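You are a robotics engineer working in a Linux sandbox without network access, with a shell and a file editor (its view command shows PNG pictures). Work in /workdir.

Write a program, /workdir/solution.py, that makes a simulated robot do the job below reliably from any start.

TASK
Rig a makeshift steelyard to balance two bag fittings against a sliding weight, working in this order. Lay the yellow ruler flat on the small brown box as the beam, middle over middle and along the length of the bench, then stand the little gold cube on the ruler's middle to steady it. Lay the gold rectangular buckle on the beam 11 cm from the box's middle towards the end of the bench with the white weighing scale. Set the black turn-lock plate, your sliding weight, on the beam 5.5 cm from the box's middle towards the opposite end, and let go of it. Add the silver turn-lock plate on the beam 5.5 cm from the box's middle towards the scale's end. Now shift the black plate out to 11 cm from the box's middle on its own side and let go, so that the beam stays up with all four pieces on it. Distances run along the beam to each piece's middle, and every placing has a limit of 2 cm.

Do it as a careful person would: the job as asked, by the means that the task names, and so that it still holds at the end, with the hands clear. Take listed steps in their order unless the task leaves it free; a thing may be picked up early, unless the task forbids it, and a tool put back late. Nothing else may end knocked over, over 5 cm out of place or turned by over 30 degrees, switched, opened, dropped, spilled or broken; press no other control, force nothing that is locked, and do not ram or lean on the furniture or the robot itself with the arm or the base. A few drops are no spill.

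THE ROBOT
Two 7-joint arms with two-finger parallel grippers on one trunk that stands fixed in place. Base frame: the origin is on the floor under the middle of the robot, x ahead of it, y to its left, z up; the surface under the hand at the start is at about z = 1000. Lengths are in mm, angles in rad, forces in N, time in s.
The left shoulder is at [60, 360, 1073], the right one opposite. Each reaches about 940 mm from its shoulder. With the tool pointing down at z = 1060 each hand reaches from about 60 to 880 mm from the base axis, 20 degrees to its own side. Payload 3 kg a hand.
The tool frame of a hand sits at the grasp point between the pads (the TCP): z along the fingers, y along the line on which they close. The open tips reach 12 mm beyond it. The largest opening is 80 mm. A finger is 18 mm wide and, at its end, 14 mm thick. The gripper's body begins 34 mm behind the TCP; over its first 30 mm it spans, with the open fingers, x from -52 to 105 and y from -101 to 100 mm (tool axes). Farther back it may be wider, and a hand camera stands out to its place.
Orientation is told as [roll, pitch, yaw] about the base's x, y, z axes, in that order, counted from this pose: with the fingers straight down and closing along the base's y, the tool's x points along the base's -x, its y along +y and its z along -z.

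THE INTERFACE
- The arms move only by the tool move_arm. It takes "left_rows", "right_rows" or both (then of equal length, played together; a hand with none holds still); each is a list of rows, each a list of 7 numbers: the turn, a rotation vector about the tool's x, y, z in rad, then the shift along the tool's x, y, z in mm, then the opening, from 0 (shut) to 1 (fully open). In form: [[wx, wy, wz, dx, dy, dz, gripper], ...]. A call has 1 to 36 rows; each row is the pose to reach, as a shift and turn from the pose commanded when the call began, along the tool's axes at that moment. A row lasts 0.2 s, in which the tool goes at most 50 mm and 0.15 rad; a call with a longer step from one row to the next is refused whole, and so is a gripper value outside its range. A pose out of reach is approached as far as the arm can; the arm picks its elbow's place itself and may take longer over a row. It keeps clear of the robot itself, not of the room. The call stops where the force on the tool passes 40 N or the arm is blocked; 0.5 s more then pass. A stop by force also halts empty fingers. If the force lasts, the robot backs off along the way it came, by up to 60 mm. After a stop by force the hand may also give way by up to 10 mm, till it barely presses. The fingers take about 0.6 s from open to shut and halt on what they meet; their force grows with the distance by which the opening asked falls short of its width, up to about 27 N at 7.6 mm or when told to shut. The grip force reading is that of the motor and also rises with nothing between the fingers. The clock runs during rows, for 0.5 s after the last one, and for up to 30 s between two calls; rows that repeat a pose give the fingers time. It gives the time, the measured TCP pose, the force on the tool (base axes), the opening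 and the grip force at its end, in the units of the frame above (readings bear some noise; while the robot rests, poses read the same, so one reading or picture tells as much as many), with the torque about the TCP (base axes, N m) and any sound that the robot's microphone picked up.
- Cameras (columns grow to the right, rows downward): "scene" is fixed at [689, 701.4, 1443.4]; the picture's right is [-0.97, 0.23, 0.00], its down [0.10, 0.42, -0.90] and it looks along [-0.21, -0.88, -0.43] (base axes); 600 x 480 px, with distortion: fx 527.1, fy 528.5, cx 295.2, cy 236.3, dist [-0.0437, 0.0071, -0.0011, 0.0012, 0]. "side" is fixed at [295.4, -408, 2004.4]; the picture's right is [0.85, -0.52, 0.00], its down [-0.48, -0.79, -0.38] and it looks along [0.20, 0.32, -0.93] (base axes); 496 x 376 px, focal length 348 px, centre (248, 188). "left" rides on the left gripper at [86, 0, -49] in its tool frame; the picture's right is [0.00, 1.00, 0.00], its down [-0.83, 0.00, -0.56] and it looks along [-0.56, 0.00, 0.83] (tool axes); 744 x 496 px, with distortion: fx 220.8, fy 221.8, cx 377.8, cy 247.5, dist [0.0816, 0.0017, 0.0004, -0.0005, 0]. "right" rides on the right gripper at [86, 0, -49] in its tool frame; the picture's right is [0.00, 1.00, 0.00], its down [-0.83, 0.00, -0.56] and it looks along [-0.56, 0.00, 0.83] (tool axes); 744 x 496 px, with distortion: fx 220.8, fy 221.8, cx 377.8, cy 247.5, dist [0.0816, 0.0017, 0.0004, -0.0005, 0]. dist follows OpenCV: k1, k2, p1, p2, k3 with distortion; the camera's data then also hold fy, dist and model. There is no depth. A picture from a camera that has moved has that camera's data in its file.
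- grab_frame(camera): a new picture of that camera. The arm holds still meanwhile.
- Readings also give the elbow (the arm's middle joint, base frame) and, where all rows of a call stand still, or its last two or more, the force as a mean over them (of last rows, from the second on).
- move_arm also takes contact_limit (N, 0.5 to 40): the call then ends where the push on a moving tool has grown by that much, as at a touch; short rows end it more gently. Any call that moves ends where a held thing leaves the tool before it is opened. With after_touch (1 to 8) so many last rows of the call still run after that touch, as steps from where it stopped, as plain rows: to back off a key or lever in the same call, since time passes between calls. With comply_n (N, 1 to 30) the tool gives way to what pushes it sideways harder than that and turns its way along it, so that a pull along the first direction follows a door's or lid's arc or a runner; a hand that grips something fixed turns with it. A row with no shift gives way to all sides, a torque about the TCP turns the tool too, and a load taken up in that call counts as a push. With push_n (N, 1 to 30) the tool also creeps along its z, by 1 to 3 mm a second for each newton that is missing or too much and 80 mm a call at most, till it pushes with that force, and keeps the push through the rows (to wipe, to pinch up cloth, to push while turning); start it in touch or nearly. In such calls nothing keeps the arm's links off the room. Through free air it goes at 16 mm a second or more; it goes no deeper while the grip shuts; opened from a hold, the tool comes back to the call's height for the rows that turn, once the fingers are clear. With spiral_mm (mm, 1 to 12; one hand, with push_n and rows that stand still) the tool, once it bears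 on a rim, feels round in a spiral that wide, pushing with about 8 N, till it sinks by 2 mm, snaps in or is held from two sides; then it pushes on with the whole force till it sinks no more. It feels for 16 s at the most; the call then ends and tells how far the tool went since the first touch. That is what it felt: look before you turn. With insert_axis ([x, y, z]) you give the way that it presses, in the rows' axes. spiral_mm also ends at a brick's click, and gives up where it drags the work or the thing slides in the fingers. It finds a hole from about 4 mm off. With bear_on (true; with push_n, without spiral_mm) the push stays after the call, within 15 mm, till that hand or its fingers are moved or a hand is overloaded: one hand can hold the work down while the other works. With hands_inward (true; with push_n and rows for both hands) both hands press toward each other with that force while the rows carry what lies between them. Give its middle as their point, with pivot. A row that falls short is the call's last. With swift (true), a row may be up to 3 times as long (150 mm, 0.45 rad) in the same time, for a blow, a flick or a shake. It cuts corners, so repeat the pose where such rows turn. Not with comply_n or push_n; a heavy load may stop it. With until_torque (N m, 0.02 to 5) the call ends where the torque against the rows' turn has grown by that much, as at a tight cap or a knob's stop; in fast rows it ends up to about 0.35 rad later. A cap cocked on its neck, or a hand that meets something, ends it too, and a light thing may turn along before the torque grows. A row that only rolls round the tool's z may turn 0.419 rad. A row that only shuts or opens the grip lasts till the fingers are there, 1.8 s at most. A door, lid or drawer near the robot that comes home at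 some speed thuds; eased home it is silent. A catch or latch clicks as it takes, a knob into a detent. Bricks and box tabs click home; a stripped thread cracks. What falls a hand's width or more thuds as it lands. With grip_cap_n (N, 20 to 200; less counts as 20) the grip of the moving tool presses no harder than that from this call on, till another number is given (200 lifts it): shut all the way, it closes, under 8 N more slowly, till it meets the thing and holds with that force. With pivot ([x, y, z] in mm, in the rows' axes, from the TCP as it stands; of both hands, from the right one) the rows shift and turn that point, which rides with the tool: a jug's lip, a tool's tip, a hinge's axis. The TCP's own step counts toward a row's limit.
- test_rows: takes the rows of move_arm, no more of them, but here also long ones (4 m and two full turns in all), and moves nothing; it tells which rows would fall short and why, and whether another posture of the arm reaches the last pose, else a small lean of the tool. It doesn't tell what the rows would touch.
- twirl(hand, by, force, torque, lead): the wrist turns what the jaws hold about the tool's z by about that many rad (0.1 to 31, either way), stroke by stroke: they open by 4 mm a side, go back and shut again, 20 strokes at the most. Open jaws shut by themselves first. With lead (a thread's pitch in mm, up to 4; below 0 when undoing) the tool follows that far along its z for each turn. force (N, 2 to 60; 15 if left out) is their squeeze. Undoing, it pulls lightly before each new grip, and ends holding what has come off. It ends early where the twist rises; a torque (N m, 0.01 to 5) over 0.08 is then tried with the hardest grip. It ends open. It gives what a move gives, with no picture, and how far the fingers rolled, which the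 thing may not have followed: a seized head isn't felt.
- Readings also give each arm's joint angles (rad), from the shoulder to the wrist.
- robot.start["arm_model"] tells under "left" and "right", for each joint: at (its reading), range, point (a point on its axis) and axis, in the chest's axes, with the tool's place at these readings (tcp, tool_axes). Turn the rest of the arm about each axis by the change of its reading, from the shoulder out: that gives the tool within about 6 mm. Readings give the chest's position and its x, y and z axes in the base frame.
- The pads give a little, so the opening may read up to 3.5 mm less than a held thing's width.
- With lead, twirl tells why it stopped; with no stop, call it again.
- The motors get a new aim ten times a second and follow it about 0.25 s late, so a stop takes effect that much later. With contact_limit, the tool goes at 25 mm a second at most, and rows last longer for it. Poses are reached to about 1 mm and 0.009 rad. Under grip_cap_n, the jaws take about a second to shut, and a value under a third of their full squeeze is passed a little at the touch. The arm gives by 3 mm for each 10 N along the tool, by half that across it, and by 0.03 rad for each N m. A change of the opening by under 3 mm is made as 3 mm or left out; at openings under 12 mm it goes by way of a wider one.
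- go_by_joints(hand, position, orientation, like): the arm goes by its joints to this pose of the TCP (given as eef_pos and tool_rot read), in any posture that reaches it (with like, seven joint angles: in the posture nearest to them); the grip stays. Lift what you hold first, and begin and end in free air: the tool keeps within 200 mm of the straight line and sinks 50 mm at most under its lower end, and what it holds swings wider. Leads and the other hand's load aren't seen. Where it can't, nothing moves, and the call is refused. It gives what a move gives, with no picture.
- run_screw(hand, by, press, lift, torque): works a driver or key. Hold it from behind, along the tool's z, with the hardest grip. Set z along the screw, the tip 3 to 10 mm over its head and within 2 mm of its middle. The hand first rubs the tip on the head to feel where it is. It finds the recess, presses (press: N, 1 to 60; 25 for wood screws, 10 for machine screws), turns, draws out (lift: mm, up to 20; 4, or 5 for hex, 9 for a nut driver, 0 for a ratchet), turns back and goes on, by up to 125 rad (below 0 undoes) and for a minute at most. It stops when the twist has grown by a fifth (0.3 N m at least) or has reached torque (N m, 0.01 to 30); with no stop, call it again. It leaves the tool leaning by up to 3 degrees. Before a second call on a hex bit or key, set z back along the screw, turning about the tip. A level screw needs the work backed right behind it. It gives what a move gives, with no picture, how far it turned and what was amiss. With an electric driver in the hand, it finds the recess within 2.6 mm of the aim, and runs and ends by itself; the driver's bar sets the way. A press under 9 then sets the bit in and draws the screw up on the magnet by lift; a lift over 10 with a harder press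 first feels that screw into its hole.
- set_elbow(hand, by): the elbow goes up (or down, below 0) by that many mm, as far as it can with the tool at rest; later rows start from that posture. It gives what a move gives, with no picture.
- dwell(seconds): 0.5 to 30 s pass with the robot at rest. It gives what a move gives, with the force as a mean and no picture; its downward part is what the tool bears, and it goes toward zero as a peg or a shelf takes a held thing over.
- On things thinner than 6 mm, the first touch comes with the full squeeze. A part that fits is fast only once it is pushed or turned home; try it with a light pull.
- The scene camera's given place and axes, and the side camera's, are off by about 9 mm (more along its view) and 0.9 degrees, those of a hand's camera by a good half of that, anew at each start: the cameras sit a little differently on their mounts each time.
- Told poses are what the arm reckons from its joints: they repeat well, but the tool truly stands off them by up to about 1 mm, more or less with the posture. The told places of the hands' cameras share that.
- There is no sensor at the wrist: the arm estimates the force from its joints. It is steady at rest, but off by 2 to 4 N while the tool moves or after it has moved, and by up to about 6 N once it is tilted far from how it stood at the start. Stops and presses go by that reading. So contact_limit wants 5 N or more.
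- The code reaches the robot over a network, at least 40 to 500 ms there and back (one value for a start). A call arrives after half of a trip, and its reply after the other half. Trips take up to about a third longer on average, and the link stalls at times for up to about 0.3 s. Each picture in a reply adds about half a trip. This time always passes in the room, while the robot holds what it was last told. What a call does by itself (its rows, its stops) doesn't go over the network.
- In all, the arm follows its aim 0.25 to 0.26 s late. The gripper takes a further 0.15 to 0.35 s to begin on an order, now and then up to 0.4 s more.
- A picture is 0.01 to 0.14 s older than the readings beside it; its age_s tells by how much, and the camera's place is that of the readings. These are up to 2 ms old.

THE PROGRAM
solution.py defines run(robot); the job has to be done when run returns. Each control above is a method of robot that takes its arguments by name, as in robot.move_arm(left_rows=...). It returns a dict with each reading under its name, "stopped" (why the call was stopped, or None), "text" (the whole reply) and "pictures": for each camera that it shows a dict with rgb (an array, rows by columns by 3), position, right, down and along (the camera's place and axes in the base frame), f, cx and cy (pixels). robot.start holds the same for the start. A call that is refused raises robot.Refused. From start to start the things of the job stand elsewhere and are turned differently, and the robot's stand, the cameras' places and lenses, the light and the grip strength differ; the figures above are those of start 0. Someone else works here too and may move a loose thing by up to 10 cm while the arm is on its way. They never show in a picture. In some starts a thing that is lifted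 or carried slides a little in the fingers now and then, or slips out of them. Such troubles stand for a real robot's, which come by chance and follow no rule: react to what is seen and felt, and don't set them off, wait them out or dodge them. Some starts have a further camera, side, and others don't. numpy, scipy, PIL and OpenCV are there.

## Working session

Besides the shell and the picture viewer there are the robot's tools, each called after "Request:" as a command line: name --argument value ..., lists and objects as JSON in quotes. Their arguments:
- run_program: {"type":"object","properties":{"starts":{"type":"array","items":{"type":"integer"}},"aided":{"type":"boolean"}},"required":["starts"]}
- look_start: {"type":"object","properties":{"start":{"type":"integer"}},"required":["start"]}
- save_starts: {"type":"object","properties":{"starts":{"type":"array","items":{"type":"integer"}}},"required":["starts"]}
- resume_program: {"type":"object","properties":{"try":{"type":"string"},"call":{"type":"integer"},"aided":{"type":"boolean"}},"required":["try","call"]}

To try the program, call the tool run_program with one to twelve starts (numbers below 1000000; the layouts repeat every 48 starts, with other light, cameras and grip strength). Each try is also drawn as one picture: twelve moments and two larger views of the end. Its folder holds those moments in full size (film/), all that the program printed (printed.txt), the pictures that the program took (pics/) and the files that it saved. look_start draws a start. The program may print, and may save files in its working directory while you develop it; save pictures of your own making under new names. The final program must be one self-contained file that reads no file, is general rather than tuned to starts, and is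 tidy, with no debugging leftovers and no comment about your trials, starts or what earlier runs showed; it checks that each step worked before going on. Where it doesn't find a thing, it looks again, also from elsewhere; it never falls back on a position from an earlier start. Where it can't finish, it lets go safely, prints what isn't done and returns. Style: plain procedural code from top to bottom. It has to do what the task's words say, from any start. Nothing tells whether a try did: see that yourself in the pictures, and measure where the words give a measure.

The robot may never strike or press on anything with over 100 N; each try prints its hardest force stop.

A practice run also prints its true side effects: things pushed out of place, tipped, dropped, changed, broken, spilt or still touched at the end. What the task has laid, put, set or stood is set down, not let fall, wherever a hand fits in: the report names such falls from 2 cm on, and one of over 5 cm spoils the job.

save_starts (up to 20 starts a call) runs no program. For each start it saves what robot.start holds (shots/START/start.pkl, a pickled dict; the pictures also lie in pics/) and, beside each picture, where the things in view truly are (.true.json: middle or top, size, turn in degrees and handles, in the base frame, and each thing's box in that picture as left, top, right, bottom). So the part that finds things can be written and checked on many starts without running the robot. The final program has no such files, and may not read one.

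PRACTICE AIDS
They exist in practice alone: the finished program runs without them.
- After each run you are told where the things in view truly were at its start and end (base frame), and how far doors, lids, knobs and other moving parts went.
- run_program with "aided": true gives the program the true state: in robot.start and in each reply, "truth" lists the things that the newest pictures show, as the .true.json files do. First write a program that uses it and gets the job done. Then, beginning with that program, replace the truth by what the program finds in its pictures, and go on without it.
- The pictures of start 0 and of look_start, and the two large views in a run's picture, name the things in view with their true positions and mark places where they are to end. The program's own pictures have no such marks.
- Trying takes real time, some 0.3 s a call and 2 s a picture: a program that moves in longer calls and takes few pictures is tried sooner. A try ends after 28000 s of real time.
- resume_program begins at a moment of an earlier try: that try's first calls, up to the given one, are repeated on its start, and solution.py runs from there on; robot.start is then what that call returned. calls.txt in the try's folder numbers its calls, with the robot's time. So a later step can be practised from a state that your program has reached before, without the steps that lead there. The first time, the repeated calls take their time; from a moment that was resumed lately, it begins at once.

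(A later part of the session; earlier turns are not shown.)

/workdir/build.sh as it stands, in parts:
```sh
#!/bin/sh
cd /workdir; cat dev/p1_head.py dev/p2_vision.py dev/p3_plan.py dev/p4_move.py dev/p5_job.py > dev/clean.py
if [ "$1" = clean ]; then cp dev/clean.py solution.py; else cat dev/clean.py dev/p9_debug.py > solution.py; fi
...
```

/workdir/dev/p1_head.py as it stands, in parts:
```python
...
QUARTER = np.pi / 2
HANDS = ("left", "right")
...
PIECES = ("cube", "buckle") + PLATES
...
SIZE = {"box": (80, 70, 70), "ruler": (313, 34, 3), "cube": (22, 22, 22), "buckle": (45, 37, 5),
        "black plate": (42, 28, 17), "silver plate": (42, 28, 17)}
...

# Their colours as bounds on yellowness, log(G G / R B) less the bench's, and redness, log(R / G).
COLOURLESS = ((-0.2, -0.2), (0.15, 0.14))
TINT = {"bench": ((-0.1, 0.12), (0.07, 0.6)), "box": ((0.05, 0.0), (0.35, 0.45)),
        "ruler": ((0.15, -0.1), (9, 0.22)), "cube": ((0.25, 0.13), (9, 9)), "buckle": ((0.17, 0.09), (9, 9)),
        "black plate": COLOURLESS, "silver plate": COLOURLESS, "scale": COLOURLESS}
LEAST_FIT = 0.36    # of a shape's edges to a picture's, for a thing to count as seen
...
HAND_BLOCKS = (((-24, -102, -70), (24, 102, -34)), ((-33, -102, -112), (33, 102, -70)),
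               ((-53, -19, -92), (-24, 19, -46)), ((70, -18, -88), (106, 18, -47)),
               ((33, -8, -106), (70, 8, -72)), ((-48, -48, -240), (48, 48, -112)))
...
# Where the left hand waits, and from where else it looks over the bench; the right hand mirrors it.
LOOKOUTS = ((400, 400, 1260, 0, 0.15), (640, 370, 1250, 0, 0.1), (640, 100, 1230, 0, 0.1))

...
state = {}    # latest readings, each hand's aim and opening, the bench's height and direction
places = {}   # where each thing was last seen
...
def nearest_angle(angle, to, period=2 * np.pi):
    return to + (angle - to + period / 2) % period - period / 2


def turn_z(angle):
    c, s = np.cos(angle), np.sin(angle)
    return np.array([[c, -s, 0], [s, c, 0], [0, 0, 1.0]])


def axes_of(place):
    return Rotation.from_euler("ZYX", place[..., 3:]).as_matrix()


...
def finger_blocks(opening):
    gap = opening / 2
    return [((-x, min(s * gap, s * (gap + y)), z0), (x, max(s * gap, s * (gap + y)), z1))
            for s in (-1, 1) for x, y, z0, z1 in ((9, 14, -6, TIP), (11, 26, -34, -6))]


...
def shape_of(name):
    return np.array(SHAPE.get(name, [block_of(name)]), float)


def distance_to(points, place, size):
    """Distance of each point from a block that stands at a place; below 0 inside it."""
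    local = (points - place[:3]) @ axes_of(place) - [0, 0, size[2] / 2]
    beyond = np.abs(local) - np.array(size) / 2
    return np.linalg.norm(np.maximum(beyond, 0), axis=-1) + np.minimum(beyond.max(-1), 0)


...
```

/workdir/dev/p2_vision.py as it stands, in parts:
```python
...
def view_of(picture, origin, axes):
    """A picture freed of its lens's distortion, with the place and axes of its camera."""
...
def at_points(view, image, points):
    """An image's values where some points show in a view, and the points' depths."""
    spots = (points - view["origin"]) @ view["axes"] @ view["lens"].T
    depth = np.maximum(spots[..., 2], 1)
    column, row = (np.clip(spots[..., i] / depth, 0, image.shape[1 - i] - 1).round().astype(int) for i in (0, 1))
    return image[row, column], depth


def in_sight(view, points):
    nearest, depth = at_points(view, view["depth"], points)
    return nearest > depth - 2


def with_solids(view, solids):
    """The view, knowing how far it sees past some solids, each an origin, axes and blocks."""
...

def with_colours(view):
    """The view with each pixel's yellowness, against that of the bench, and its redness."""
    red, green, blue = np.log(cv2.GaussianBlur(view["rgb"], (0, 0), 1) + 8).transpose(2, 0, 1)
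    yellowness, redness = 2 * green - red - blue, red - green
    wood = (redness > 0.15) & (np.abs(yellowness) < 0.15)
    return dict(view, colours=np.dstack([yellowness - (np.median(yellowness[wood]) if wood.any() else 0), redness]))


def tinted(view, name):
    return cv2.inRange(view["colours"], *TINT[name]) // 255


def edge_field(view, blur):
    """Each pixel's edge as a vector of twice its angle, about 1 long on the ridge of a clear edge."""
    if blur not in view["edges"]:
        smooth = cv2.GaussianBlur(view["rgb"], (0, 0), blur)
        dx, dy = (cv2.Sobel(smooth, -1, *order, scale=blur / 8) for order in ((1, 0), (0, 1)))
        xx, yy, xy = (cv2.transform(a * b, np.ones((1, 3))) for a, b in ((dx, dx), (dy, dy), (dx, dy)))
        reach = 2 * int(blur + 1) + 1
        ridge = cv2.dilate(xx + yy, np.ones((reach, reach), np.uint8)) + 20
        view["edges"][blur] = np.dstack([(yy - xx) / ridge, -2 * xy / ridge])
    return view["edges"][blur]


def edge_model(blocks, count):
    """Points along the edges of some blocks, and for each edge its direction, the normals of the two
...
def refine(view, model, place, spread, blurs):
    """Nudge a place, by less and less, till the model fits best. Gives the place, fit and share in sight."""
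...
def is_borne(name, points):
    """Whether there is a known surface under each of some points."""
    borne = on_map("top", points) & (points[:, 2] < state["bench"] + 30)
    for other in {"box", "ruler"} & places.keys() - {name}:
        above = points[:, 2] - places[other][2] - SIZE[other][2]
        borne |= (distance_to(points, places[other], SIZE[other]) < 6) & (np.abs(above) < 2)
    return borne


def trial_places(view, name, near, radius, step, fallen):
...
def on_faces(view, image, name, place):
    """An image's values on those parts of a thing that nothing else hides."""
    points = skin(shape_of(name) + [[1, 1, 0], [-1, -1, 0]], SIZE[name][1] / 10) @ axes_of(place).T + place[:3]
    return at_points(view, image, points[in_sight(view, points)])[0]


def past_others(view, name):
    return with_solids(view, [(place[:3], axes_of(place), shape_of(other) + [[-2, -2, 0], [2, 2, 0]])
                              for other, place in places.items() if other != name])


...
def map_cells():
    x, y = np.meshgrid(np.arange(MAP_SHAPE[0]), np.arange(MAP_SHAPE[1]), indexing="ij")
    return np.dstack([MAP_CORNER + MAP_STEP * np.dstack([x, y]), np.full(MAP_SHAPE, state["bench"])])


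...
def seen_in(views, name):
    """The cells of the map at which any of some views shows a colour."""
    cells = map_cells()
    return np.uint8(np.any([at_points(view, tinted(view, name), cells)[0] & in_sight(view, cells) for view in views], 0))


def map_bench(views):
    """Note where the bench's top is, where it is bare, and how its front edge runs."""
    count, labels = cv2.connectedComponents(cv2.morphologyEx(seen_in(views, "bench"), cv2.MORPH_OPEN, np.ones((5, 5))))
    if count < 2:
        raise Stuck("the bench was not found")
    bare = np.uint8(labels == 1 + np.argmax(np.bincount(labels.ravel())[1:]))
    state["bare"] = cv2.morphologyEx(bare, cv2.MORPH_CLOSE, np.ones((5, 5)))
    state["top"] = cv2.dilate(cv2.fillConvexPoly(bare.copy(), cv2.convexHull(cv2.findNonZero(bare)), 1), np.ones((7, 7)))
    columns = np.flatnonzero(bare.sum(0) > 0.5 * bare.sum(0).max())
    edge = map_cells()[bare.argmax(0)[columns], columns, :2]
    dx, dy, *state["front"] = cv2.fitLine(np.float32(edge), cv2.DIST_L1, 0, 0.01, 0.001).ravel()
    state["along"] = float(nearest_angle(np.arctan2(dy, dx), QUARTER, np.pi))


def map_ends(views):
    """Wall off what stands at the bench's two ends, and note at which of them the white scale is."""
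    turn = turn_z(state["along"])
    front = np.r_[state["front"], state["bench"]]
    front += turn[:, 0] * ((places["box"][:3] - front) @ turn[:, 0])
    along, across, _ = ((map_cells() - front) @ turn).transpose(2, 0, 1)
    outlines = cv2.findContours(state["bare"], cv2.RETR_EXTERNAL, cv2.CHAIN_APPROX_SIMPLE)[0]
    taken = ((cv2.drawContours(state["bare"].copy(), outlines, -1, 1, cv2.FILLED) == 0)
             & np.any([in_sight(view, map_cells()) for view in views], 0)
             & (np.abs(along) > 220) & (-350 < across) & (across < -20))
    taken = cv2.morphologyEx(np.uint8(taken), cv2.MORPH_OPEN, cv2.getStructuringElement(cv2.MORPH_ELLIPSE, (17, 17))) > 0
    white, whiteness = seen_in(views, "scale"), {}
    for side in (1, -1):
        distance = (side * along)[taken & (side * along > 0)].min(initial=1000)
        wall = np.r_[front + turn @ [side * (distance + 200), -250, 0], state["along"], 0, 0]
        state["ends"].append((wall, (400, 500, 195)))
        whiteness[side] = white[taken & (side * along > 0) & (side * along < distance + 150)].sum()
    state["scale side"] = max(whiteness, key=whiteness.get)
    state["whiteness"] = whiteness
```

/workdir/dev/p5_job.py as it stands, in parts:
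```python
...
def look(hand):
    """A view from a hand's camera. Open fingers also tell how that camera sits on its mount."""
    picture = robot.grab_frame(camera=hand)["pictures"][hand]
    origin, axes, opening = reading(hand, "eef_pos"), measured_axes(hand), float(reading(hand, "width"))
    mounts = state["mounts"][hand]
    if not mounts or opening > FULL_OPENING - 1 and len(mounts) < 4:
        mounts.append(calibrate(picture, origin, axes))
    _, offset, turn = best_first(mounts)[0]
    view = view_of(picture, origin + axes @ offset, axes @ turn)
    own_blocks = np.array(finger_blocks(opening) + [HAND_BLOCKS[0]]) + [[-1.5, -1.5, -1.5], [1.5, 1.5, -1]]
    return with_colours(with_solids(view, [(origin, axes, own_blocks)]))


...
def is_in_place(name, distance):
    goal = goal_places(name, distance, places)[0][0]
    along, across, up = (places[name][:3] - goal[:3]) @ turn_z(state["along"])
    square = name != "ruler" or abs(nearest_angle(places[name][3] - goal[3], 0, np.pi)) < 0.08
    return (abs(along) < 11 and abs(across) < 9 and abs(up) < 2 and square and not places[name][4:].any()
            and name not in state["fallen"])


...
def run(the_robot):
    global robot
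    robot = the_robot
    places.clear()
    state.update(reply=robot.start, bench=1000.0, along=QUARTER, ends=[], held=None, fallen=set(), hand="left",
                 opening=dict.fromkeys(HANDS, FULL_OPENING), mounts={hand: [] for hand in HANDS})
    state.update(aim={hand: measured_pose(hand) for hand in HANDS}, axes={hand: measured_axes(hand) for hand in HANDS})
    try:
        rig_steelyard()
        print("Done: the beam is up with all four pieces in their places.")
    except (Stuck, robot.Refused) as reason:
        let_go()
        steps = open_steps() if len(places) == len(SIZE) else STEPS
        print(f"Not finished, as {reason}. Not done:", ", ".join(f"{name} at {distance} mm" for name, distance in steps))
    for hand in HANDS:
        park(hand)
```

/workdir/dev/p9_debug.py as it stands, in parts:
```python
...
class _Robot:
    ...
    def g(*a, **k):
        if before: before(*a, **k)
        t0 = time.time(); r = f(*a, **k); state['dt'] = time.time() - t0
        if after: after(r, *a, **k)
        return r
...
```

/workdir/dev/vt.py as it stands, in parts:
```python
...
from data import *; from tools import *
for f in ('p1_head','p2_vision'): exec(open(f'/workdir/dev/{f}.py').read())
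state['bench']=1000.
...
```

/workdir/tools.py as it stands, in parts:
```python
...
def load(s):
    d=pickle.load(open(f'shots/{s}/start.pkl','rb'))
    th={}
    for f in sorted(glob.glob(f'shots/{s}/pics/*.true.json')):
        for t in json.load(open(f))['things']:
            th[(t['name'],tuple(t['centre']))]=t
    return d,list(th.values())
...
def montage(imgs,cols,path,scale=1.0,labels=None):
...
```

```bash
cd /workdir; cat > dev/v2.py <<'EOF'
import sys, time, pickle, glob; sys.path.insert(0,'dev')
from tools import *
for f in ('p1_head','p2_vision','p3_plan','p4_move'): exec(open(f'/workdir/dev/{f}.py').read())
np.set_printoptions(precision=1,suppress=True,linewidth=200)
def logs2(pat='runs/*_start*'):
    for f in sorted(glob.glob(pat+'/log2.pkl')):
        yield f.split('/')[1], pickle.load(open(f,'rb'))
def dec(e):
    p = dict(e['pic']); p['rgb'] = cv2.imdecode(p['rgb'], 1); return p
def P6(t): return np.r_[t[:4],0,0]
def hview(e,D):
    mount=max(D['state']['mounts'][e['hand']],key=lambda m:m[0])
    v=view_of(dec(e),e['pose'][:3]+e['axes']@mount[1],e['axes']@mount[2])
    bl=np.array(finger_blocks(e['width'])+[HAND_BLOCKS[0]],float)+[[-1.5]*3,[1.5,1.5,-1]]
    return with_colours(with_solids(v,[(e['pose'][:3],e['axes'],bl)]))
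def use(D,e=None):
    state.clear(); state.update(D['state']); places.clear()
    if e is not None: places.update(e['places'])
def err(n,p,t):
    return np.r_[(p[:3]-t[:3])@turn_z(t[3]),np.degrees(nearest_angle(p[3]-t[3],0,QUARTER if n=='cube' else np.pi))]
def draw(v,items,crop=None,z=2,half=150):
    im=np.clip(v['rgb'],0,255).astype(np.uint8).copy(); im=cv2.resize(im,None,fx=z,fy=z,interpolation=cv2.INTER_CUBIC)
    for n,p,c in items:
        P=edge_model(shape_of(n),40)[0].reshape(-1,3)@axes_of(p).T+p[:3]; q=(P-v['origin'])@v['axes']@v['lens'].T; q=q[q[:,2]>5]; q=q[:,:2]/q[:,2:]
        for x,y in q: 
            x,y=int(z*(x+.5)),int(z*(y+.5))
            if 0<=x<im.shape[1] and 0<=y<im.shape[0]: im[y,x]=c
    if crop is not None:
        q=(crop[:3]-v['origin'])@v['axes']@v['lens'].T; x,y=(z*q[:2]/q[2]).astype(int); x=np.clip(x,half,im.shape[1]-half); y=np.clip(y,half,im.shape[0]-half); im=im[y-half:y+half,x-half:x+half]
    return im
EOF
cat > dev/t3.py <<'EOF'
exec(open('dev/v2.py').read())
ims=[];lab=[]
for run,D in logs2(sys.argv[1]):
    L=D['log']; use(D); views=[hview(e,D) for e in L[:6]]; T=L[5]['truth']
    state['ends']=[]; map_bench(views); places['box']=P6(T['box']); map_ends(views)
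    print(run,T['box'][:2],'along %.1f'%np.degrees(state['along']),'front',np.round(state['front'][0]-T['box'][0]),[round(w[1]-T['box'][1]-200*np.sign(w[1])) for w,_ in state['ends']],state.get('whiteness'))
    ims.append(np.dstack([state['bare']*255,state['top']*120,seen_in(views,'scale')*255]).astype(np.uint8)); lab.append(run)
montage(ims,3,'v/a.png',labels=lab)
EOF
python dev/t3.py 'runs/009_start1[1-9]'; python - <<'EOF'
exec(open('/workdir/dev/v2.py').read())
ims=[]
for run,D in logs2('runs/009_start1[18]'):
    ims+= [dec(e)['rgb'] for e in D['log'][3:6]]
montage(ims,3,'v/b.png',0.7)
EOF
```

```text
009_start11 [570. 100.] along 90.2 front -220.0 [516, -223] {1: np.uint64(2403), -1: np.uint64(997)}
009_start13 [620.   0.] along 90.4 front -220.0 [516, -664] {1: np.uint64(2113), -1: np.uint64(318)}
009_start14 [670. 100.] along 90.2 front -226.0 [520, -680] {1: np.uint64(2335), -1: np.uint64(623)}
009_start15 [670.   0.] along 90.2 front -222.0 [516, -664] {1: np.uint64(2282), -1: np.uint64(400)}
009_start16 [670.   0.] along 90.2 front -222.0 [516, -668] {1: np.uint64(2301), -1: np.uint64(315)}
009_start17 [720.   0.] along 90.0 front -226.0 [516, -664] {1: np.uint64(2306), -1: np.uint64(381)}
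009_start18 [570. 100.] along 83.3 front -92.0 [491, -289] {1: np.uint64(2237), -1: np.uint64(472)}
009_start19 [670.  50.] along 88.5 front -201.0 [513, -668] {1: np.uint64(2644), -1: np.uint64(443)}
```

View /workdir/v/a.png

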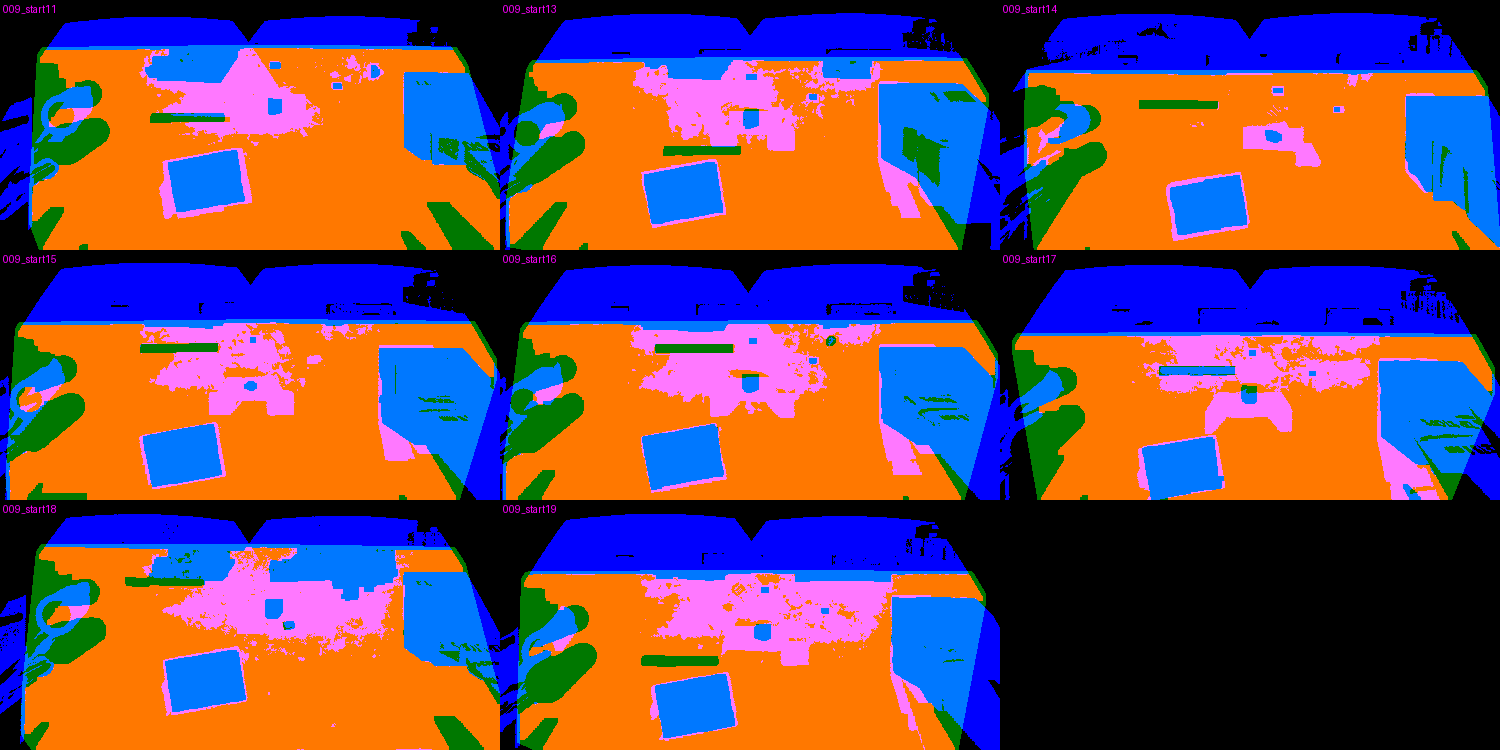

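View /workdir/v/b.png

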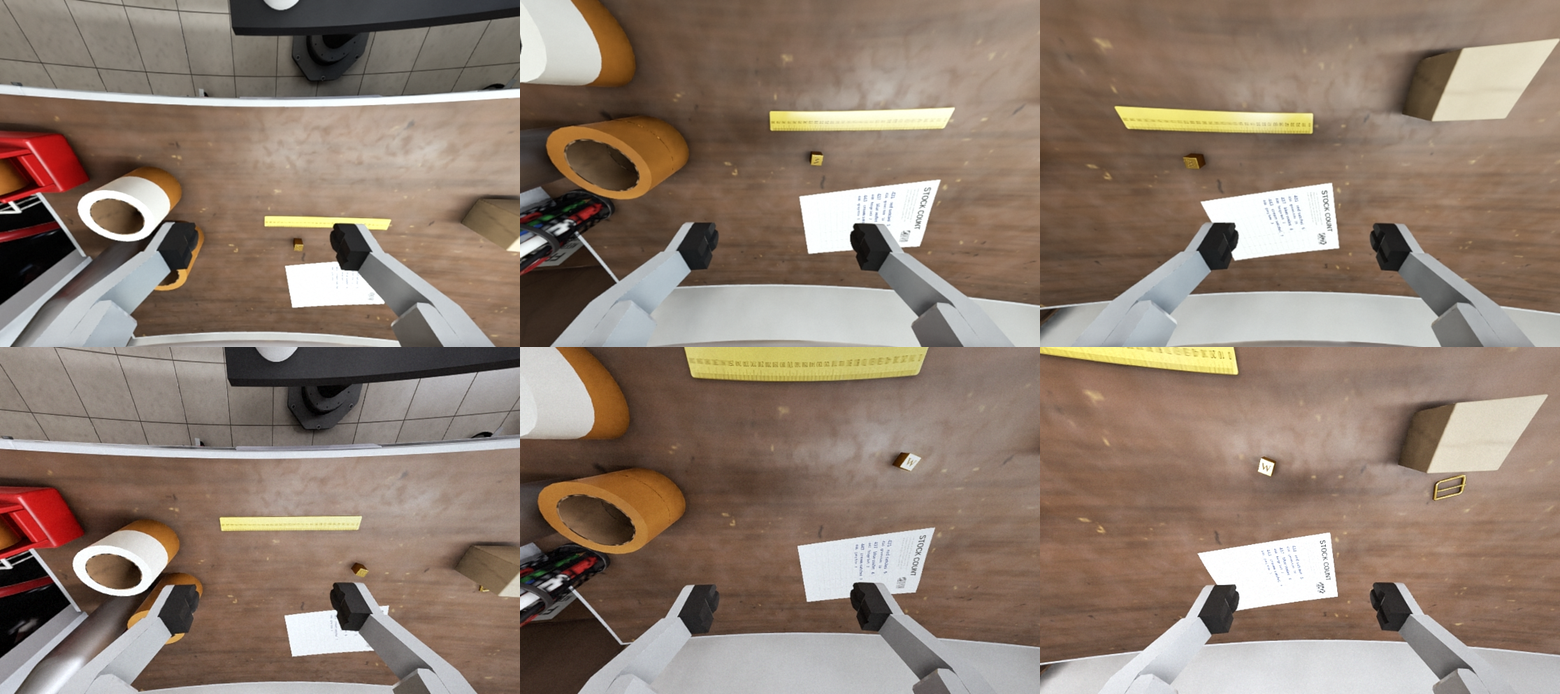

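```bash
cd /workdir; python - <<'EOF'
exec(open('/workdir/dev/v2.py').read())
for run,D in logs2('runs/00[789]_start*'):
    L=D['log']; use(D); T=L[5]['truth']; b=T['box']; out=[]
    C=map_cells(); rel=C-b[:3]
    bench=(rel[...,0]>-205)&(rel[...,0]<100)&(rel[...,1]>-600)&(rel[...,1]<480)
    for n in T:
        bench&=distance_to(C,P6(T[n]),SIZE[n])>(120 if n=='box' else 25)
    scale=(rel[...,0]>-100)&(rel[...,0]<50)&(rel[...,1]>560)&(rel[...,1]<640)
    for i in (0,1,3):
        v=hview(L[i],D); s=in_sight(v,C); col=at_points(v,v['colours'],C)[0]; g=at_points(v,v['rgb'].mean(2),C)[0]
        r=col[...,1]
        o='r1 %.2f r50 %.2f g99 %3d'%(*np.percentile(r[bench&s],[1,50]),np.percentile(g[bench&s],99))
        if i<2: o+=' sc r50 %.2f r90 %.2f g10 %3d g50 %3d'%(*np.percentile(r[scale&s],[50,90]),*np.percentile(g[scale&s],[10,50]))
        out.append(o)
    print(run[4:].ljust(8),' | '.join(out))
EOF
```

```text
start1   r1 0.12 r50 0.21 g99 179 sc r50 0.01 r90 0.02 g10 244 g50 246 | r1 0.12 r50 0.21 g99 184 sc r50 0.02 r90 0.06 g10 132 g50 233 | r1 0.13 r50 0.21 g99 151
start6   r1 0.11 r50 0.20 g99 176 sc r50 -0.01 r90 -0.00 g10 151 g50 246 | r1 0.13 r50 0.18 g99 165 sc r50 -0.01 r90 0.02 g10 102 g50 231 | r1 0.13 r50 0.23 g99 146
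start0   r1 0.17 r50 0.25 g99 128 sc r50 0.02 r90 0.03 g10 111 g50 202 | r1 0.17 r50 0.23 g99 148 sc r50 0.02 r90 0.07 g10 100 g50 203 | r1 0.14 r50 0.25 g99 193
start10  r1 0.13 r50 0.21 g99 169 sc r50 0.01 r90 0.03 g10  71 g50 217 | r1 0.10 r50 0.18 g99 190 sc r50 0.01 r90 0.03 g10 148 g50 248 | r1 0.08 r50 0.16 g99 163
start12  r1 0.08 r50 0.16 g99 161 sc r50 -0.02 r90 -0.02 g10 115 g50 211 | r1 0.10 r50 0.16 g99 137 sc r50 -0.02 r90 0.01 g10 101 g50 189 | r1 0.06 r50 0.15 g99 169
start2   r1 0.08 r50 0.22 g99 207 sc r50 0.01 r90 0.01 g10 106 g50 243 | r1 0.17 r50 0.23 g99 128 sc r50 0.01 r90 0.02 g10 181 g50 217 | r1 0.16 r50 0.24 g99 156
start3   r1 0.10 r50 0.17 g99 176 sc r50 -0.01 r90 -0.00 g10 146 g50 247 | r1 0.08 r50 0.16 g99 169 sc r50 -0.01 r90 0.00 g10 136 g50 220 | r1 0.06 r50 0.14 g99 200
start5   r1 0.08 r50 0.15 g99 199 sc r50 -0.00 r90 0.00 g10 254 g50 255 | r1 0.05 r50 0.13 g99 220 sc r50 -0.00 r90 0.00 g10 155 g50 254 | r1 0.06 r50 0.20 g99 198
start7   r1 0.08 r50 0.15 g99 166 sc r50 -0.00 r90 0.00 g10 104 g50 236 | r1 0.10 r50 0.15 g99 152 sc r50 -0.01 r90 -0.00 g10 131 g50 216 | r1 0.10 r50 0.17 g99 149
start9   r1 0.08 r50 0.21 g99 226 sc r50 0.03 r90 0.04 g10 118 g50 245 | r1 0.16 r50 0.22 g99 160 sc r50 0.03 r90 0.03 g10 191 g50 227 | r1 0.13 r50 0.21 g99 165
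start11  r1 0.12 r50 0.20 g99 138 sc r50 0.03 r90 0.04 g10  90 g50 172 | r1 0.14 r50 0.21 g99 136 sc r50 0.05 r90 0.09 g10  51 g50 163 | r1 0.06 r50 0.13 g99 190
start13  r1 0.10 r50 0.18 g99 136 sc r50 0.00 r90 0.01 g10  88 g50 186 | r1 0.13 r50 0.17 g99 135 sc r50 -0.00 r90 0.07 g10  71 g50 199 | r1 0.06 r50 0.17 g99 172
start14  r1 0.14 r50 0.23 g99 177 sc r50 0.00 r90 0.02 g10 159 g50 252 | r1 0.16 r50 0.21 g99 155 sc r50 0.04 r90 0.11 g10  76 g50 162 | r1 0.15 r50 0.25 g99 169
start15  r1 0.13 r50 0.21 g99 196 sc r50 0.01 r90 0.03 g10 118 g50 246 | r1 0.17 r50 0.22 g99 181 sc r50 0.04 r90 0.07 g10 111 g50 243 | r1 0.09 r50 0.20 g99 168
start16  r1 0.12 r50 0.20 g99 180 sc r50 0.03 r90 0.04 g10 122 g50 226 | r1 0.16 r50 0.21 g99 151 sc r50 0.03 r90 0.05 g10  97 g50 205 | r1 0.07 r50 0.17 g99 180
start17  r1 0.11 r50 0.20 g99 167 sc r50 -0.01 r90 -0.00 g10  98 g50 235 | r1 0.08 r50 0.17 g99 174 sc r50 -0.01 r90 0.00 g10 115 g50 227 | r1 0.11 r50 0.20 g99 160
start18  r1 0.04 r50 0.14 g99 163 sc r50 -0.06 r90 -0.03 g10 113 g50 207 | r1 0.06 r50 0.12 g99 162 sc r50 -0.04 r90 0.00 g10  66 g50 185 | r1 0.07 r50 0.16 g99 169
start19  r1 0.08 r50 0.16 g99 207 sc r50 -0.00 r90 0.00 g10 142 g50 253 | r1 0.09 r50 0.15 g99 182 sc r50 -0.01 r90 0.02 g10  99 g50 221 | r1 0.08 r50 0.17 g99 179
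start20  r1 0.14 r50 0.22 g99 163 sc r50 0.03 r90 0.04 g10  90 g50 140 | r1 0.11 r50 0.20 g99 172 sc r50 0.01 r90 0.04 g10 122 g50 231 | r1 0.13 r50 0.23 g99 158
start21  r1 0.09 r50 0.17 g99 174 sc r50 0.01 r90 0.02 g10 137 g50 237 | r1 0.13 r50 0.18 g99 151 sc r50 0.01 r90 0.03 g10  99 g50 218 | r1 0.13 r50 0.19 g99 196
start22  r1 0.08 r50 0.16 g99 175 sc r50 -0.02 r90 -0.01 g10 133 g50 232 | r1 0.09 r50 0.14 g99 167 sc r50 -0.01 r90 0.02 g10  90 g50 197 | r1 0.08 r50 0.15 g99 171
start23  r1 0.12 r50 0.20 g99 169 sc r50 0.03 r90 0.04 g10 113 g50 215 | r1 0.16 r50 0.21 g99 148 sc r50 0.03 r90 0.07 g10  94 g50 205 | r1 0.15 r50 0.23 g99 185
```

```bash
cd /workdir; python - <<'EOF'
exec(open('/workdir/dev/v2.py').read())
for run,D in logs2('runs/00[789]_start*'):
    L=D['log']; use(D); T=L[5]['truth']; b=T['box']; out=[]
    C=map_cells(); rel=C-b[:3]
    bench=(rel[...,0]>-205)&(rel[...,0]<100)&(rel[...,1]>-600)&(rel[...,1]<480)
    for n in T:
        bench&=distance_to(C,P6(T[n]),SIZE[n])>(120 if n=='box' else 25)
    scale=(rel[...,0]>-100)&(rel[...,0]<50)&(rel[...,1]>560)&(rel[...,1]<640)
    for i in (0,1,3,5):
        v=hview(L[i],D); s=in_sight(v,C); col=at_points(v,v['colours'],C)[0]
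        grey=v['rgb'].mean(2); fing=(v['depth']>0)&(v['depth']<100); fing&=grey>np.percentile(grey[fing],70)
        w=np.median(v['colours'][fing],0)
        r=col[...,1]-w[1]
        o='w %5.2f %5.2f: r1 %.2f r50 %.2f'%(*w,*np.percentile(r[bench&s],[1,50]))
        if i<2: o+=' sc %5.2f %5.2f'%(*np.percentile(r[scale&s],[50,90]),)
        out.append(o)
    print(run[4:].ljust(8),'|'.join(out))
EOF
```

```text
start1   w  0.02  0.02: r1 0.10 r50 0.19 sc -0.00 -0.00|w  0.04  0.02: r1 0.10 r50 0.19 sc -0.00  0.04|w  0.02  0.01: r1 0.11 r50 0.20|w  0.03  0.02: r1 0.11 r50 0.19
start6   w  0.03 -0.01: r1 0.13 r50 0.21 sc  0.00  0.01|w  0.04 -0.01: r1 0.14 r50 0.18 sc -0.00  0.02|w  0.03 -0.00: r1 0.13 r50 0.23|w  0.04  0.01: r1 0.16 r50 0.21
start0   w  0.03  0.00: r1 0.17 r50 0.25 sc  0.01  0.02|w  0.03  0.00: r1 0.17 r50 0.22 sc  0.02  0.07|w  0.02  0.03: r1 0.12 r50 0.22|w  0.01  0.03: r1 0.13 r50 0.21
start10  w  0.02  0.01: r1 0.12 r50 0.20 sc  0.00  0.02|w  0.03  0.02: r1 0.08 r50 0.16 sc -0.01  0.01|w  0.03 -0.03: r1 0.11 r50 0.19|w  0.03 -0.03: r1 0.12 r50 0.19
start12  w  0.01 -0.02: r1 0.10 r50 0.19 sc  0.00  0.01|w  0.01 -0.02: r1 0.12 r50 0.18 sc  0.00  0.03|w  0.03 -0.05: r1 0.10 r50 0.20|w  0.02 -0.04: r1 0.14 r50 0.19
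start2   w  0.03 -0.01: r1 0.09 r50 0.23 sc  0.02  0.02|w  0.04 -0.01: r1 0.18 r50 0.24 sc  0.03  0.03|w  0.02 -0.01: r1 0.17 r50 0.25|w  0.03 -0.01: r1 0.15 r50 0.25
start3   w  0.01 -0.03: r1 0.13 r50 0.20 sc  0.02  0.03|w  0.02 -0.02: r1 0.10 r50 0.18 sc  0.01  0.02|w  0.03 -0.05: r1 0.12 r50 0.20|w  0.02 -0.04: r1 0.13 r50 0.20
start5   w  0.04 -0.04: r1 0.12 r50 0.19 sc  0.04  0.04|w  0.03 -0.01: r1 0.06 r50 0.14 sc  0.01  0.01|w  0.03  0.01: r1 0.05 r50 0.19|w  0.04  0.01: r1 0.12 r50 0.20
start7   w  0.01 -0.01: r1 0.10 r50 0.16 sc  0.01  0.01|w  0.02 -0.01: r1 0.11 r50 0.16 sc -0.00  0.01|w  0.02 -0.00: r1 0.10 r50 0.17|w  0.03 -0.00: r1 0.13 r50 0.18
start9   w -0.01  0.02: r1 0.06 r50 0.19 sc  0.01  0.02|w -0.00  0.02: r1 0.14 r50 0.20 sc  0.01  0.02|w -0.00  0.02: r1 0.11 r50 0.20|w -0.01  0.02: r1 0.13 r50 0.20
start11  w  0.02  0.01: r1 0.11 r50 0.19 sc  0.02  0.03|w  0.04  0.04: r1 0.11 r50 0.17 sc  0.01  0.05|w  0.02 -0.02: r1 0.08 r50 0.15|w  0.04 -0.02: r1 0.13 r50 0.20
start13  w  0.03  0.01: r1 0.09 r50 0.18 sc -0.01 -0.00|w  0.04  0.01: r1 0.13 r50 0.17 sc -0.01  0.06|w  0.02 -0.01: r1 0.07 r50 0.17|w  0.03 -0.01: r1 0.14 r50 0.19
start14  w  0.02 -0.00: r1 0.15 r50 0.24 sc  0.00  0.02|w  0.03 -0.01: r1 0.17 r50 0.22 sc  0.05  0.12|w  0.00  0.04: r1 0.11 r50 0.20|w  0.01  0.06: r1 0.12 r50 0.20
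start15  w -0.01  0.02: r1 0.11 r50 0.19 sc -0.01  0.01|w  0.01  0.03: r1 0.14 r50 0.19 sc  0.01  0.04|w -0.01 -0.00: r1 0.09 r50 0.20|w -0.01  0.01: r1 0.13 r50 0.19
start16  w  0.02  0.02: r1 0.09 r50 0.17 sc  0.00  0.01|w  0.04  0.03: r1 0.12 r50 0.17 sc -0.00  0.02|w  0.03 -0.01: r1 0.08 r50 0.18|w  0.03 -0.01: r1 0.12 r50 0.17
start17  w  0.03 -0.03: r1 0.13 r50 0.22 sc  0.01  0.02|w  0.05 -0.01: r1 0.09 r50 0.17 sc -0.01  0.01|w  0.02 -0.03: r1 0.13 r50 0.22|w  0.04 -0.02: r1 0.15 r50 0.22
start18  w  0.05 -0.06: r1 0.11 r50 0.20 sc  0.01  0.04|w  0.05 -0.06: r1 0.12 r50 0.18 sc  0.02  0.07|w  0.05 -0.01: r1 0.09 r50 0.18|w  0.05 -0.01: r1 0.13 r50 0.22
start19  w  0.03 -0.03: r1 0.11 r50 0.19 sc  0.02  0.03|w  0.03 -0.02: r1 0.12 r50 0.17 sc  0.01  0.05|w  0.02 -0.01: r1 0.09 r50 0.19|w  0.03 -0.00: r1 0.14 r50 0.19
start20  w  0.05  0.00: r1 0.14 r50 0.22 sc  0.02  0.03|w  0.06  0.01: r1 0.10 r50 0.19 sc -0.00  0.03|w  0.05  0.02: r1 0.12 r50 0.22|w  0.04  0.03: r1 0.12 r50 0.20
start21  w  0.03  0.00: r1 0.09 r50 0.17 sc  0.01  0.02|w  0.05  0.00: r1 0.13 r50 0.18 sc  0.01  0.03|w  0.03  0.04: r1 0.08 r50 0.15|w  0.03  0.05: r1 0.12 r50 0.17
start22  w  0.01 -0.03: r1 0.11 r50 0.19 sc  0.01  0.02|w  0.02 -0.02: r1 0.11 r50 0.16 sc  0.00  0.03|w  0.01 -0.02: r1 0.10 r50 0.18|w  0.02 -0.00: r1 0.14 r50 0.18
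start23  w  0.02  0.03: r1 0.09 r50 0.18 sc -0.00  0.01|w  0.05  0.04: r1 0.11 r50 0.17 sc -0.01  0.03|w  0.03  0.05: r1 0.10 r50 0.19|w  0.04  0.04: r1 0.13 r50 0.18
```

```bash
cd /workdir; grep -l -i "tipped" runs/*/printed.txt runs/*/calls.txt 2>/dev/null; grep -h "left the tool" -A3 runs/00[789]*/dbg.txt | grep FIND | cut -c1-150 | wc -l; grep -c TILT runs/00*/dbg.txt | grep -v ":0"; python - <<'EOF'
exec(open('/workdir/dev/v2.py').read())
ims=[];lab=[]
for run,ids in (('009_start13',(16,17,18,19,22,32)),('009_start19',(17,18,23,24)),('009_start23',(13,14)),('008_start7',(6,7,10))):
    D=pickle.load(open(f'runs/{run}/log2.pkl','rb'))
    for i in ids:
        e=D['log'][i]; use(D,e); v=hview(e,D); p=P6(e['truth']['cube'])
        ims.append(draw(v,[],p+[0,0,11,0,0,0],3,130)); 
        q,fit,seen=refine(past_others(v,'cube'),edge_model(shape_of('cube'),16),p,[2,2,0,.02,0,0],(2,1.3,.8,.8))
        t=on_faces(v,tinted(v,'cube'),'cube',q)
        lab.append('%s #%d fit %.2f seen %.2f tint %.2f'%(run[4:],i,fit,seen,t.mean()))
montage(ims,5,'v/a.png',labels=lab)
EOF
```

```text
17
runs/006_start6/dbg.txt:1
runs/009_start13/dbg.txt:29
```

View /workdir/v/a.png

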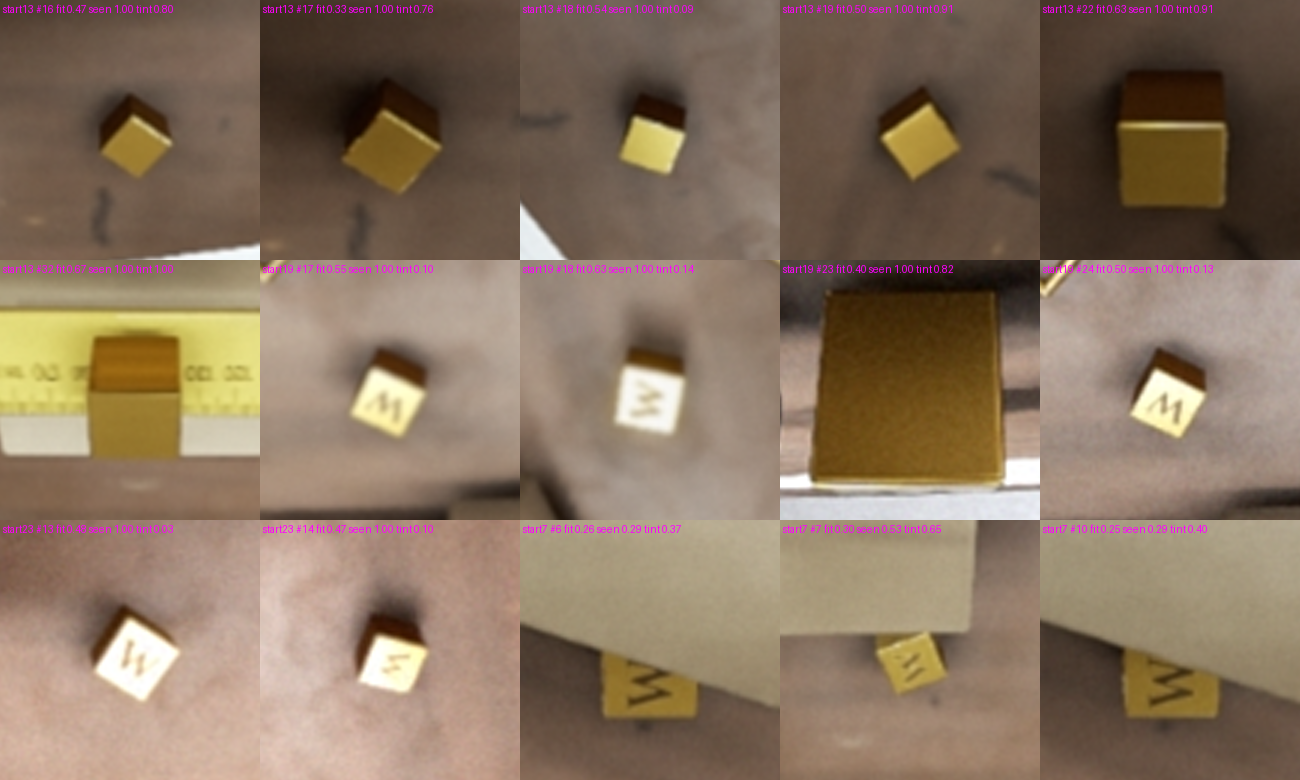

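```bash
cd /workdir; cut -c1-170 runs/006_start6/dbg.txt | head -30; ls runs/006_start6; cat runs/006_start6/printed.txt | tail -5; grep -h "left the tool" runs/*/calls.txt | cut -c1-220 | head -5; python -c "
import json,glob
d=json.load(open(sorted(glob.glob('shots/0/pics/*.true.json'))[0]))
for t in d['things'][:8]: print(t)"
```

```text
  10.6 ruler right turn 0 lean 0 off 0 lift 0  [ 670.     0.  1070.     1.6]
  30.2   shut 32.9 height 12.3 (12.0) ruler [ 508 -364 1002] yaw -90 tilt 0
  30.2    rel [ -0.   -0.4 -10.3] yaw 0 tilt 0 w 32.9
  32.2   lifted rel [  0.4 -58.  -71.2] yaw -1 tilt 180 w 23.0
  32.2   LOST? stopped in row 5 (right hand): the held thing left the tool; the commanded pose is now the measured one [ 507.   -364.   1072.2    -1.58    0.  ] ruler [ 4
  33.2   after ruler [ 449 -364 1001] yaw -92 tilt 180
  33.2 TILTED ruler [ 449 -364 1001] yaw -92 tilt 180
calls.txt
dbg.txt
film
film.png
log.pkl
pics
printed.txt
solution.py
{'name': 'ruler', 'centre': [533.0, -433.0, 1001.0], 'size': [312.0, 34.0, 3.0], 'yaw': -90.0, 'tilt': 0, 'foot_top_z': [1000.0, 1003.0], 'box': [-63, 191, 104, 218]}
{'name': 'small brown box', 'centre': [670.0, 0.0, 1035.0], 'size': [80.0, 70.0, 70.0], 'yaw': -90.0, 'tilt': 0, 'foot_top_z': [1000.0, 1070.0], 'box': [260, 260, 324, 314]}
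{'name': 'letter die', 'centre': [824.0, -87.0, 1011.0], 'size': [22.0, 22.0, 22.0], 'yaw': -48.0, 'tilt': 0, 'foot_top_z': [1000.0, 1022.0], 'box': [266, 320, 283, 336]}
{'name': 'buckle', 'centre': [688.0, 155.0, 1002.0], 'size': [45.0, 37.0, 5.0], 'yaw': -46.0, 'tilt': 0, 'foot_top_z': [1000.0, 1005.0], 'box': [366, 271, 391, 290]}
{'name': 'turn-lock plate', 'centre': [590.0, 250.0, 1008.0], 'size': [42.0, 28.0, 17.0], 'yaw': -90.0, 'tilt': 0, 'foot_top_z': [1000.0, 1017.0], 'box': [419, 233, 444, 248]}
{'name': 'turn-lock plate', 'centre': [510.0, 10.0, 1008.0], 'size': [42.0, 28.0, 17.0], 'yaw': -90.0, 'tilt': 0, 'foot_top_z': [1000.0, 1017.0], 'box': [272, 189, 303, 206]}
```

```bash
cd /workdir; python - <<'EOF'
import re
def sub(f,a,b,n=1):
    s=open(f).read(); assert s.count(a)>=1,(f,a); open(f,'w').write(s.replace(a,b) if n==0 else s.replace(a,b,n))
sub('dev/p1_head.py','''# Their colours as bounds on yellowness, log(G G / R B) less the bench's, and redness, log(R / G).
COLOURLESS = ((-0.2, -0.2), (0.15, 0.14))
TINT = {"bench": ((-0.1, 0.12), (0.07, 0.6)), "box": ((0.05, 0.0), (0.35, 0.45)),
        "ruler": ((0.15, -0.1), (9, 0.22)), "cube": ((0.25, 0.13), (9, 9)), "buckle": ((0.17, 0.09), (9, 9)),
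        "black plate": COLOURLESS, "silver plate": COLOURLESS, "scale": COLOURLESS}''','''# Their colours as bounds on yellowness, log(G G / R B), and redness, log(R / G); both are 0 for white.
COLOURLESS = ((-0.23, -0.2), (0.12, 0.14))
TINT = {"bench": ((-0.13, 0.055), (0.05, 0.6)), "box": ((0.02, 0.0), (0.32, 0.45)),
        "ruler": ((0.12, -0.1), (9, 0.22)), "cube": ((0.22, 0.13), (9, 9)), "buckle": ((0.14, 0.09), (9, 9)),
        "black plate": COLOURLESS, "silver plate": COLOURLESS, "scale": ((-0.1, -0.1), (0.1, 0.05))}''')
sub('dev/p1_head.py','LOOKOUTS = ((400, 400, 1260, 0, 0.15), (640, 370, 1250, 0, 0.1), (640, 100, 1230, 0, 0.1))',
 'LOOKOUTS = ((400, 400, 1260, 0, 0.15), (640, 370, 1250, 0, 0.1), (640, 100, 1230, 0, 0.1), (440, 100, 1230, 0, 0.1))')
s=open('dev/p2_vision.py').read()
a=s.index('def with_colours'); b=s.index('def edge_field')
s=s[:a]+'''def colours_of(view):
    """Each pixel's yellowness and redness."""
    red, green, blue = np.log(cv2.GaussianBlur(view["rgb"], (0, 0), 1) + 8).transpose(2, 0, 1)
    return np.dstack([2 * green - red - blue, red - green])


def cast_of(view):
    """A camera's colour cast, going by the hand's own white fingers."""
    grey, fingers = view["rgb"].mean(2), (view["depth"] > 0) & (view["depth"] < 100)
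    return np.median(colours_of(view)[fingers & (grey >= np.percentile(grey[fingers], 70))], 0)


def tinted(view, name):
    """The pixels that may show a thing. Gold may also glare."""
    glaring = (view["rgb"][..., 0] > 240) & (name in ("cube", "buckle"))
    return np.uint8((cv2.inRange(view["colours"], *TINT[name]) > 0) | glaring)


'''+s[b:]
a=s.index('    state["top"] = cv2.dilate'); b=s.index('    dx, dy, *state["front"]')
s=s[:a]+'''    top = cv2.fillConvexPoly(bare.copy(), cv2.convexHull(cv2.findNonZero(bare)), 1)
    state["top"] = cv2.dilate(top, np.ones((7, 7)))
    columns = np.flatnonzero(top.sum(0) > 0.5 * top.sum(0).max())
    edge = map_cells()[top.argmax(0)[columns], columns, :2]
'''+s[b:]
s=s.replace("(-350 < across) & (across < -20))","(-370 < across) & (across < -120))")
s=s.replace('''        state["ends"].append((wall, (400, 500, 195)))
''','''        state["ends"].append((wall, (400, 500, 195)))
        state["top"][side * along > distance] = 0
''')
s=s.replace('''        borne |= (distance_to(points, places[other], SIZE[other]) < 6) & (np.abs(above) < 2)
    return borne''','''        borne |= (distance_to(points, places[other], SIZE[other]) < 6) & (np.abs(above) < 2)
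    if name in PIECES and "ruler" in places:
        borne &= distance_to(points + [0, 0, 1.5], places["ruler"], SIZE["ruler"]) > 0
    return borne''')
open('dev/p2_vision.py','w').write(s)
sub('dev/p5_job.py','''    return with_colours(with_solids(view, [(origin, axes, own_blocks)]))''','''    view = with_solids(view, [(origin, axes, own_blocks)])
    if hand not in state["cast"]:
        state["cast"][hand] = cast_of(view)
    return dict(view, colours=colours_of(view) - state["cast"][hand])''')
sub('dev/p5_job.py','mounts={hand: [] for hand in HANDS})','mounts={hand: [] for hand in HANDS}, cast={})')
sub('dev/p5_job.py','abs(up) < 2 and square','abs(up) < 5 and square')
sub('dev/v2.py','''    return with_colours(with_solids(v,[(e['pose'][:3],e['axes'],bl)]))''','''    v=with_solids(v,[(e['pose'][:3],e['axes'],bl)]); C=D.setdefault('cast',{})
    if e['hand'] not in C:
        f=[x for x in D['log'] if x['hand']==e['hand']][0]; C[e['hand']]=0; C[e['hand']]=cast_of(hview(f,D))
    return dict(v,colours=colours_of(v)-C[e['hand']])
def nsurvey(D): return sum(e['tag']==['survey'] for e in D['log'])''')
sub('dev/t3.py','L[:6]]; T=L[5]','L[:nsurvey(D)]]; T=L[5]')
sub('dev/t3.py',"montage(ims,3,'v/a.png',labels=lab)","montage(ims,5,'v/a.png',0.6,labels=lab)")
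EOF
python dev/t3.py 'runs/00[789]_start*'
```

```text
007_start1 [720.   0.] along 90.0 front -230.0 [516, -664] {1: np.uint64(2029), -1: np.uint64(364)}
007_start6 [670.   0.] along 90.2 front -231.0 [524, -664] {1: np.uint64(1918), -1: np.uint64(275)}
008_start0 [670.   0.] along 90.3 front -228.0 [536, -660] {1: np.uint64(1674), -1: np.uint64(349)}
008_start10 [720.   0.] along 90.0 front -230.0 [520, -668] {1: np.uint64(2109), -1: np.uint64(308)}
008_start12 [670.   0.] along 90.2 front -230.0 [524, -664] {1: np.uint64(1860), -1: np.uint64(278)}
008_start2 [ 670. -100.] along 90.0 front -228.0 [552, -668] {1: np.uint64(1582), -1: np.uint64(263)}
008_start3 [720.   0.] along 90.2 front -230.0 [520, -664] {1: np.uint64(1993), -1: np.uint64(0)}
008_start5 [720.  50.] along 90.2 front -228.0 [518, -662] {1: np.uint64(2095), -1: np.uint64(0)}
008_start7 [670. -50.] along 90.0 front -228.0 [530, -666] {1: np.uint64(2275), -1: np.uint64(221)}
008_start9 [670. -50.] along 90.0 front -224.0 [522, -666] {1: np.uint64(2160), -1: np.uint64(267)}
009_start11 [570. 100.] along 90.0 front -228.0 [520, -664] {1: np.uint64(1841), -1: np.uint64(63)}
009_start13 [620.   0.] along 90.3 front -228.0 [516, -664] {1: np.uint64(1808), -1: np.uint64(299)}
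009_start14 [670. 100.] along 90.2 front -228.0 [524, -676] {1: np.uint64(1524), -1: np.uint64(553)}
009_start15 [670.   0.] along 90.2 front -232.0 [524, -664] {1: np.uint64(1792), -1: np.uint64(381)}
009_start16 [670.   0.] along 90.2 front -224.0 [520, -668] {1: np.uint64(1921), -1: np.uint64(312)}
009_start17 [720.   0.] along 90.0 front -230.0 [516, -664] {1: np.uint64(2144), -1: np.uint64(310)}
009_start18 [570. 100.] along 89.5 front -231.0 [515, -679] {1: np.uint64(1976), -1: np.uint64(484)}
009_start19 [670.  50.] along 90.0 front -228.0 [518, -666] {1: np.uint64(1992), -1: np.uint64(412)}
009_start20 [720.   0.] along 90.2 front -226.0 [516, -664] {1: np.uint64(2089), -1: np.uint64(377)}
009_start21 [670.   0.] along 89.6 front -232.0 [519, -675] {1: np.uint64(1949), -1: np.uint64(272)}
009_start22 [670.  50.] along 90.2 front -228.0 [526, -670] {1: np.uint64(1973), -1: np.uint64(3)}
009_start23 [670.   0.] along 90.0 front -228.0 [520, -668] {1: np.uint64(1830), -1: np.uint64(305)}
```

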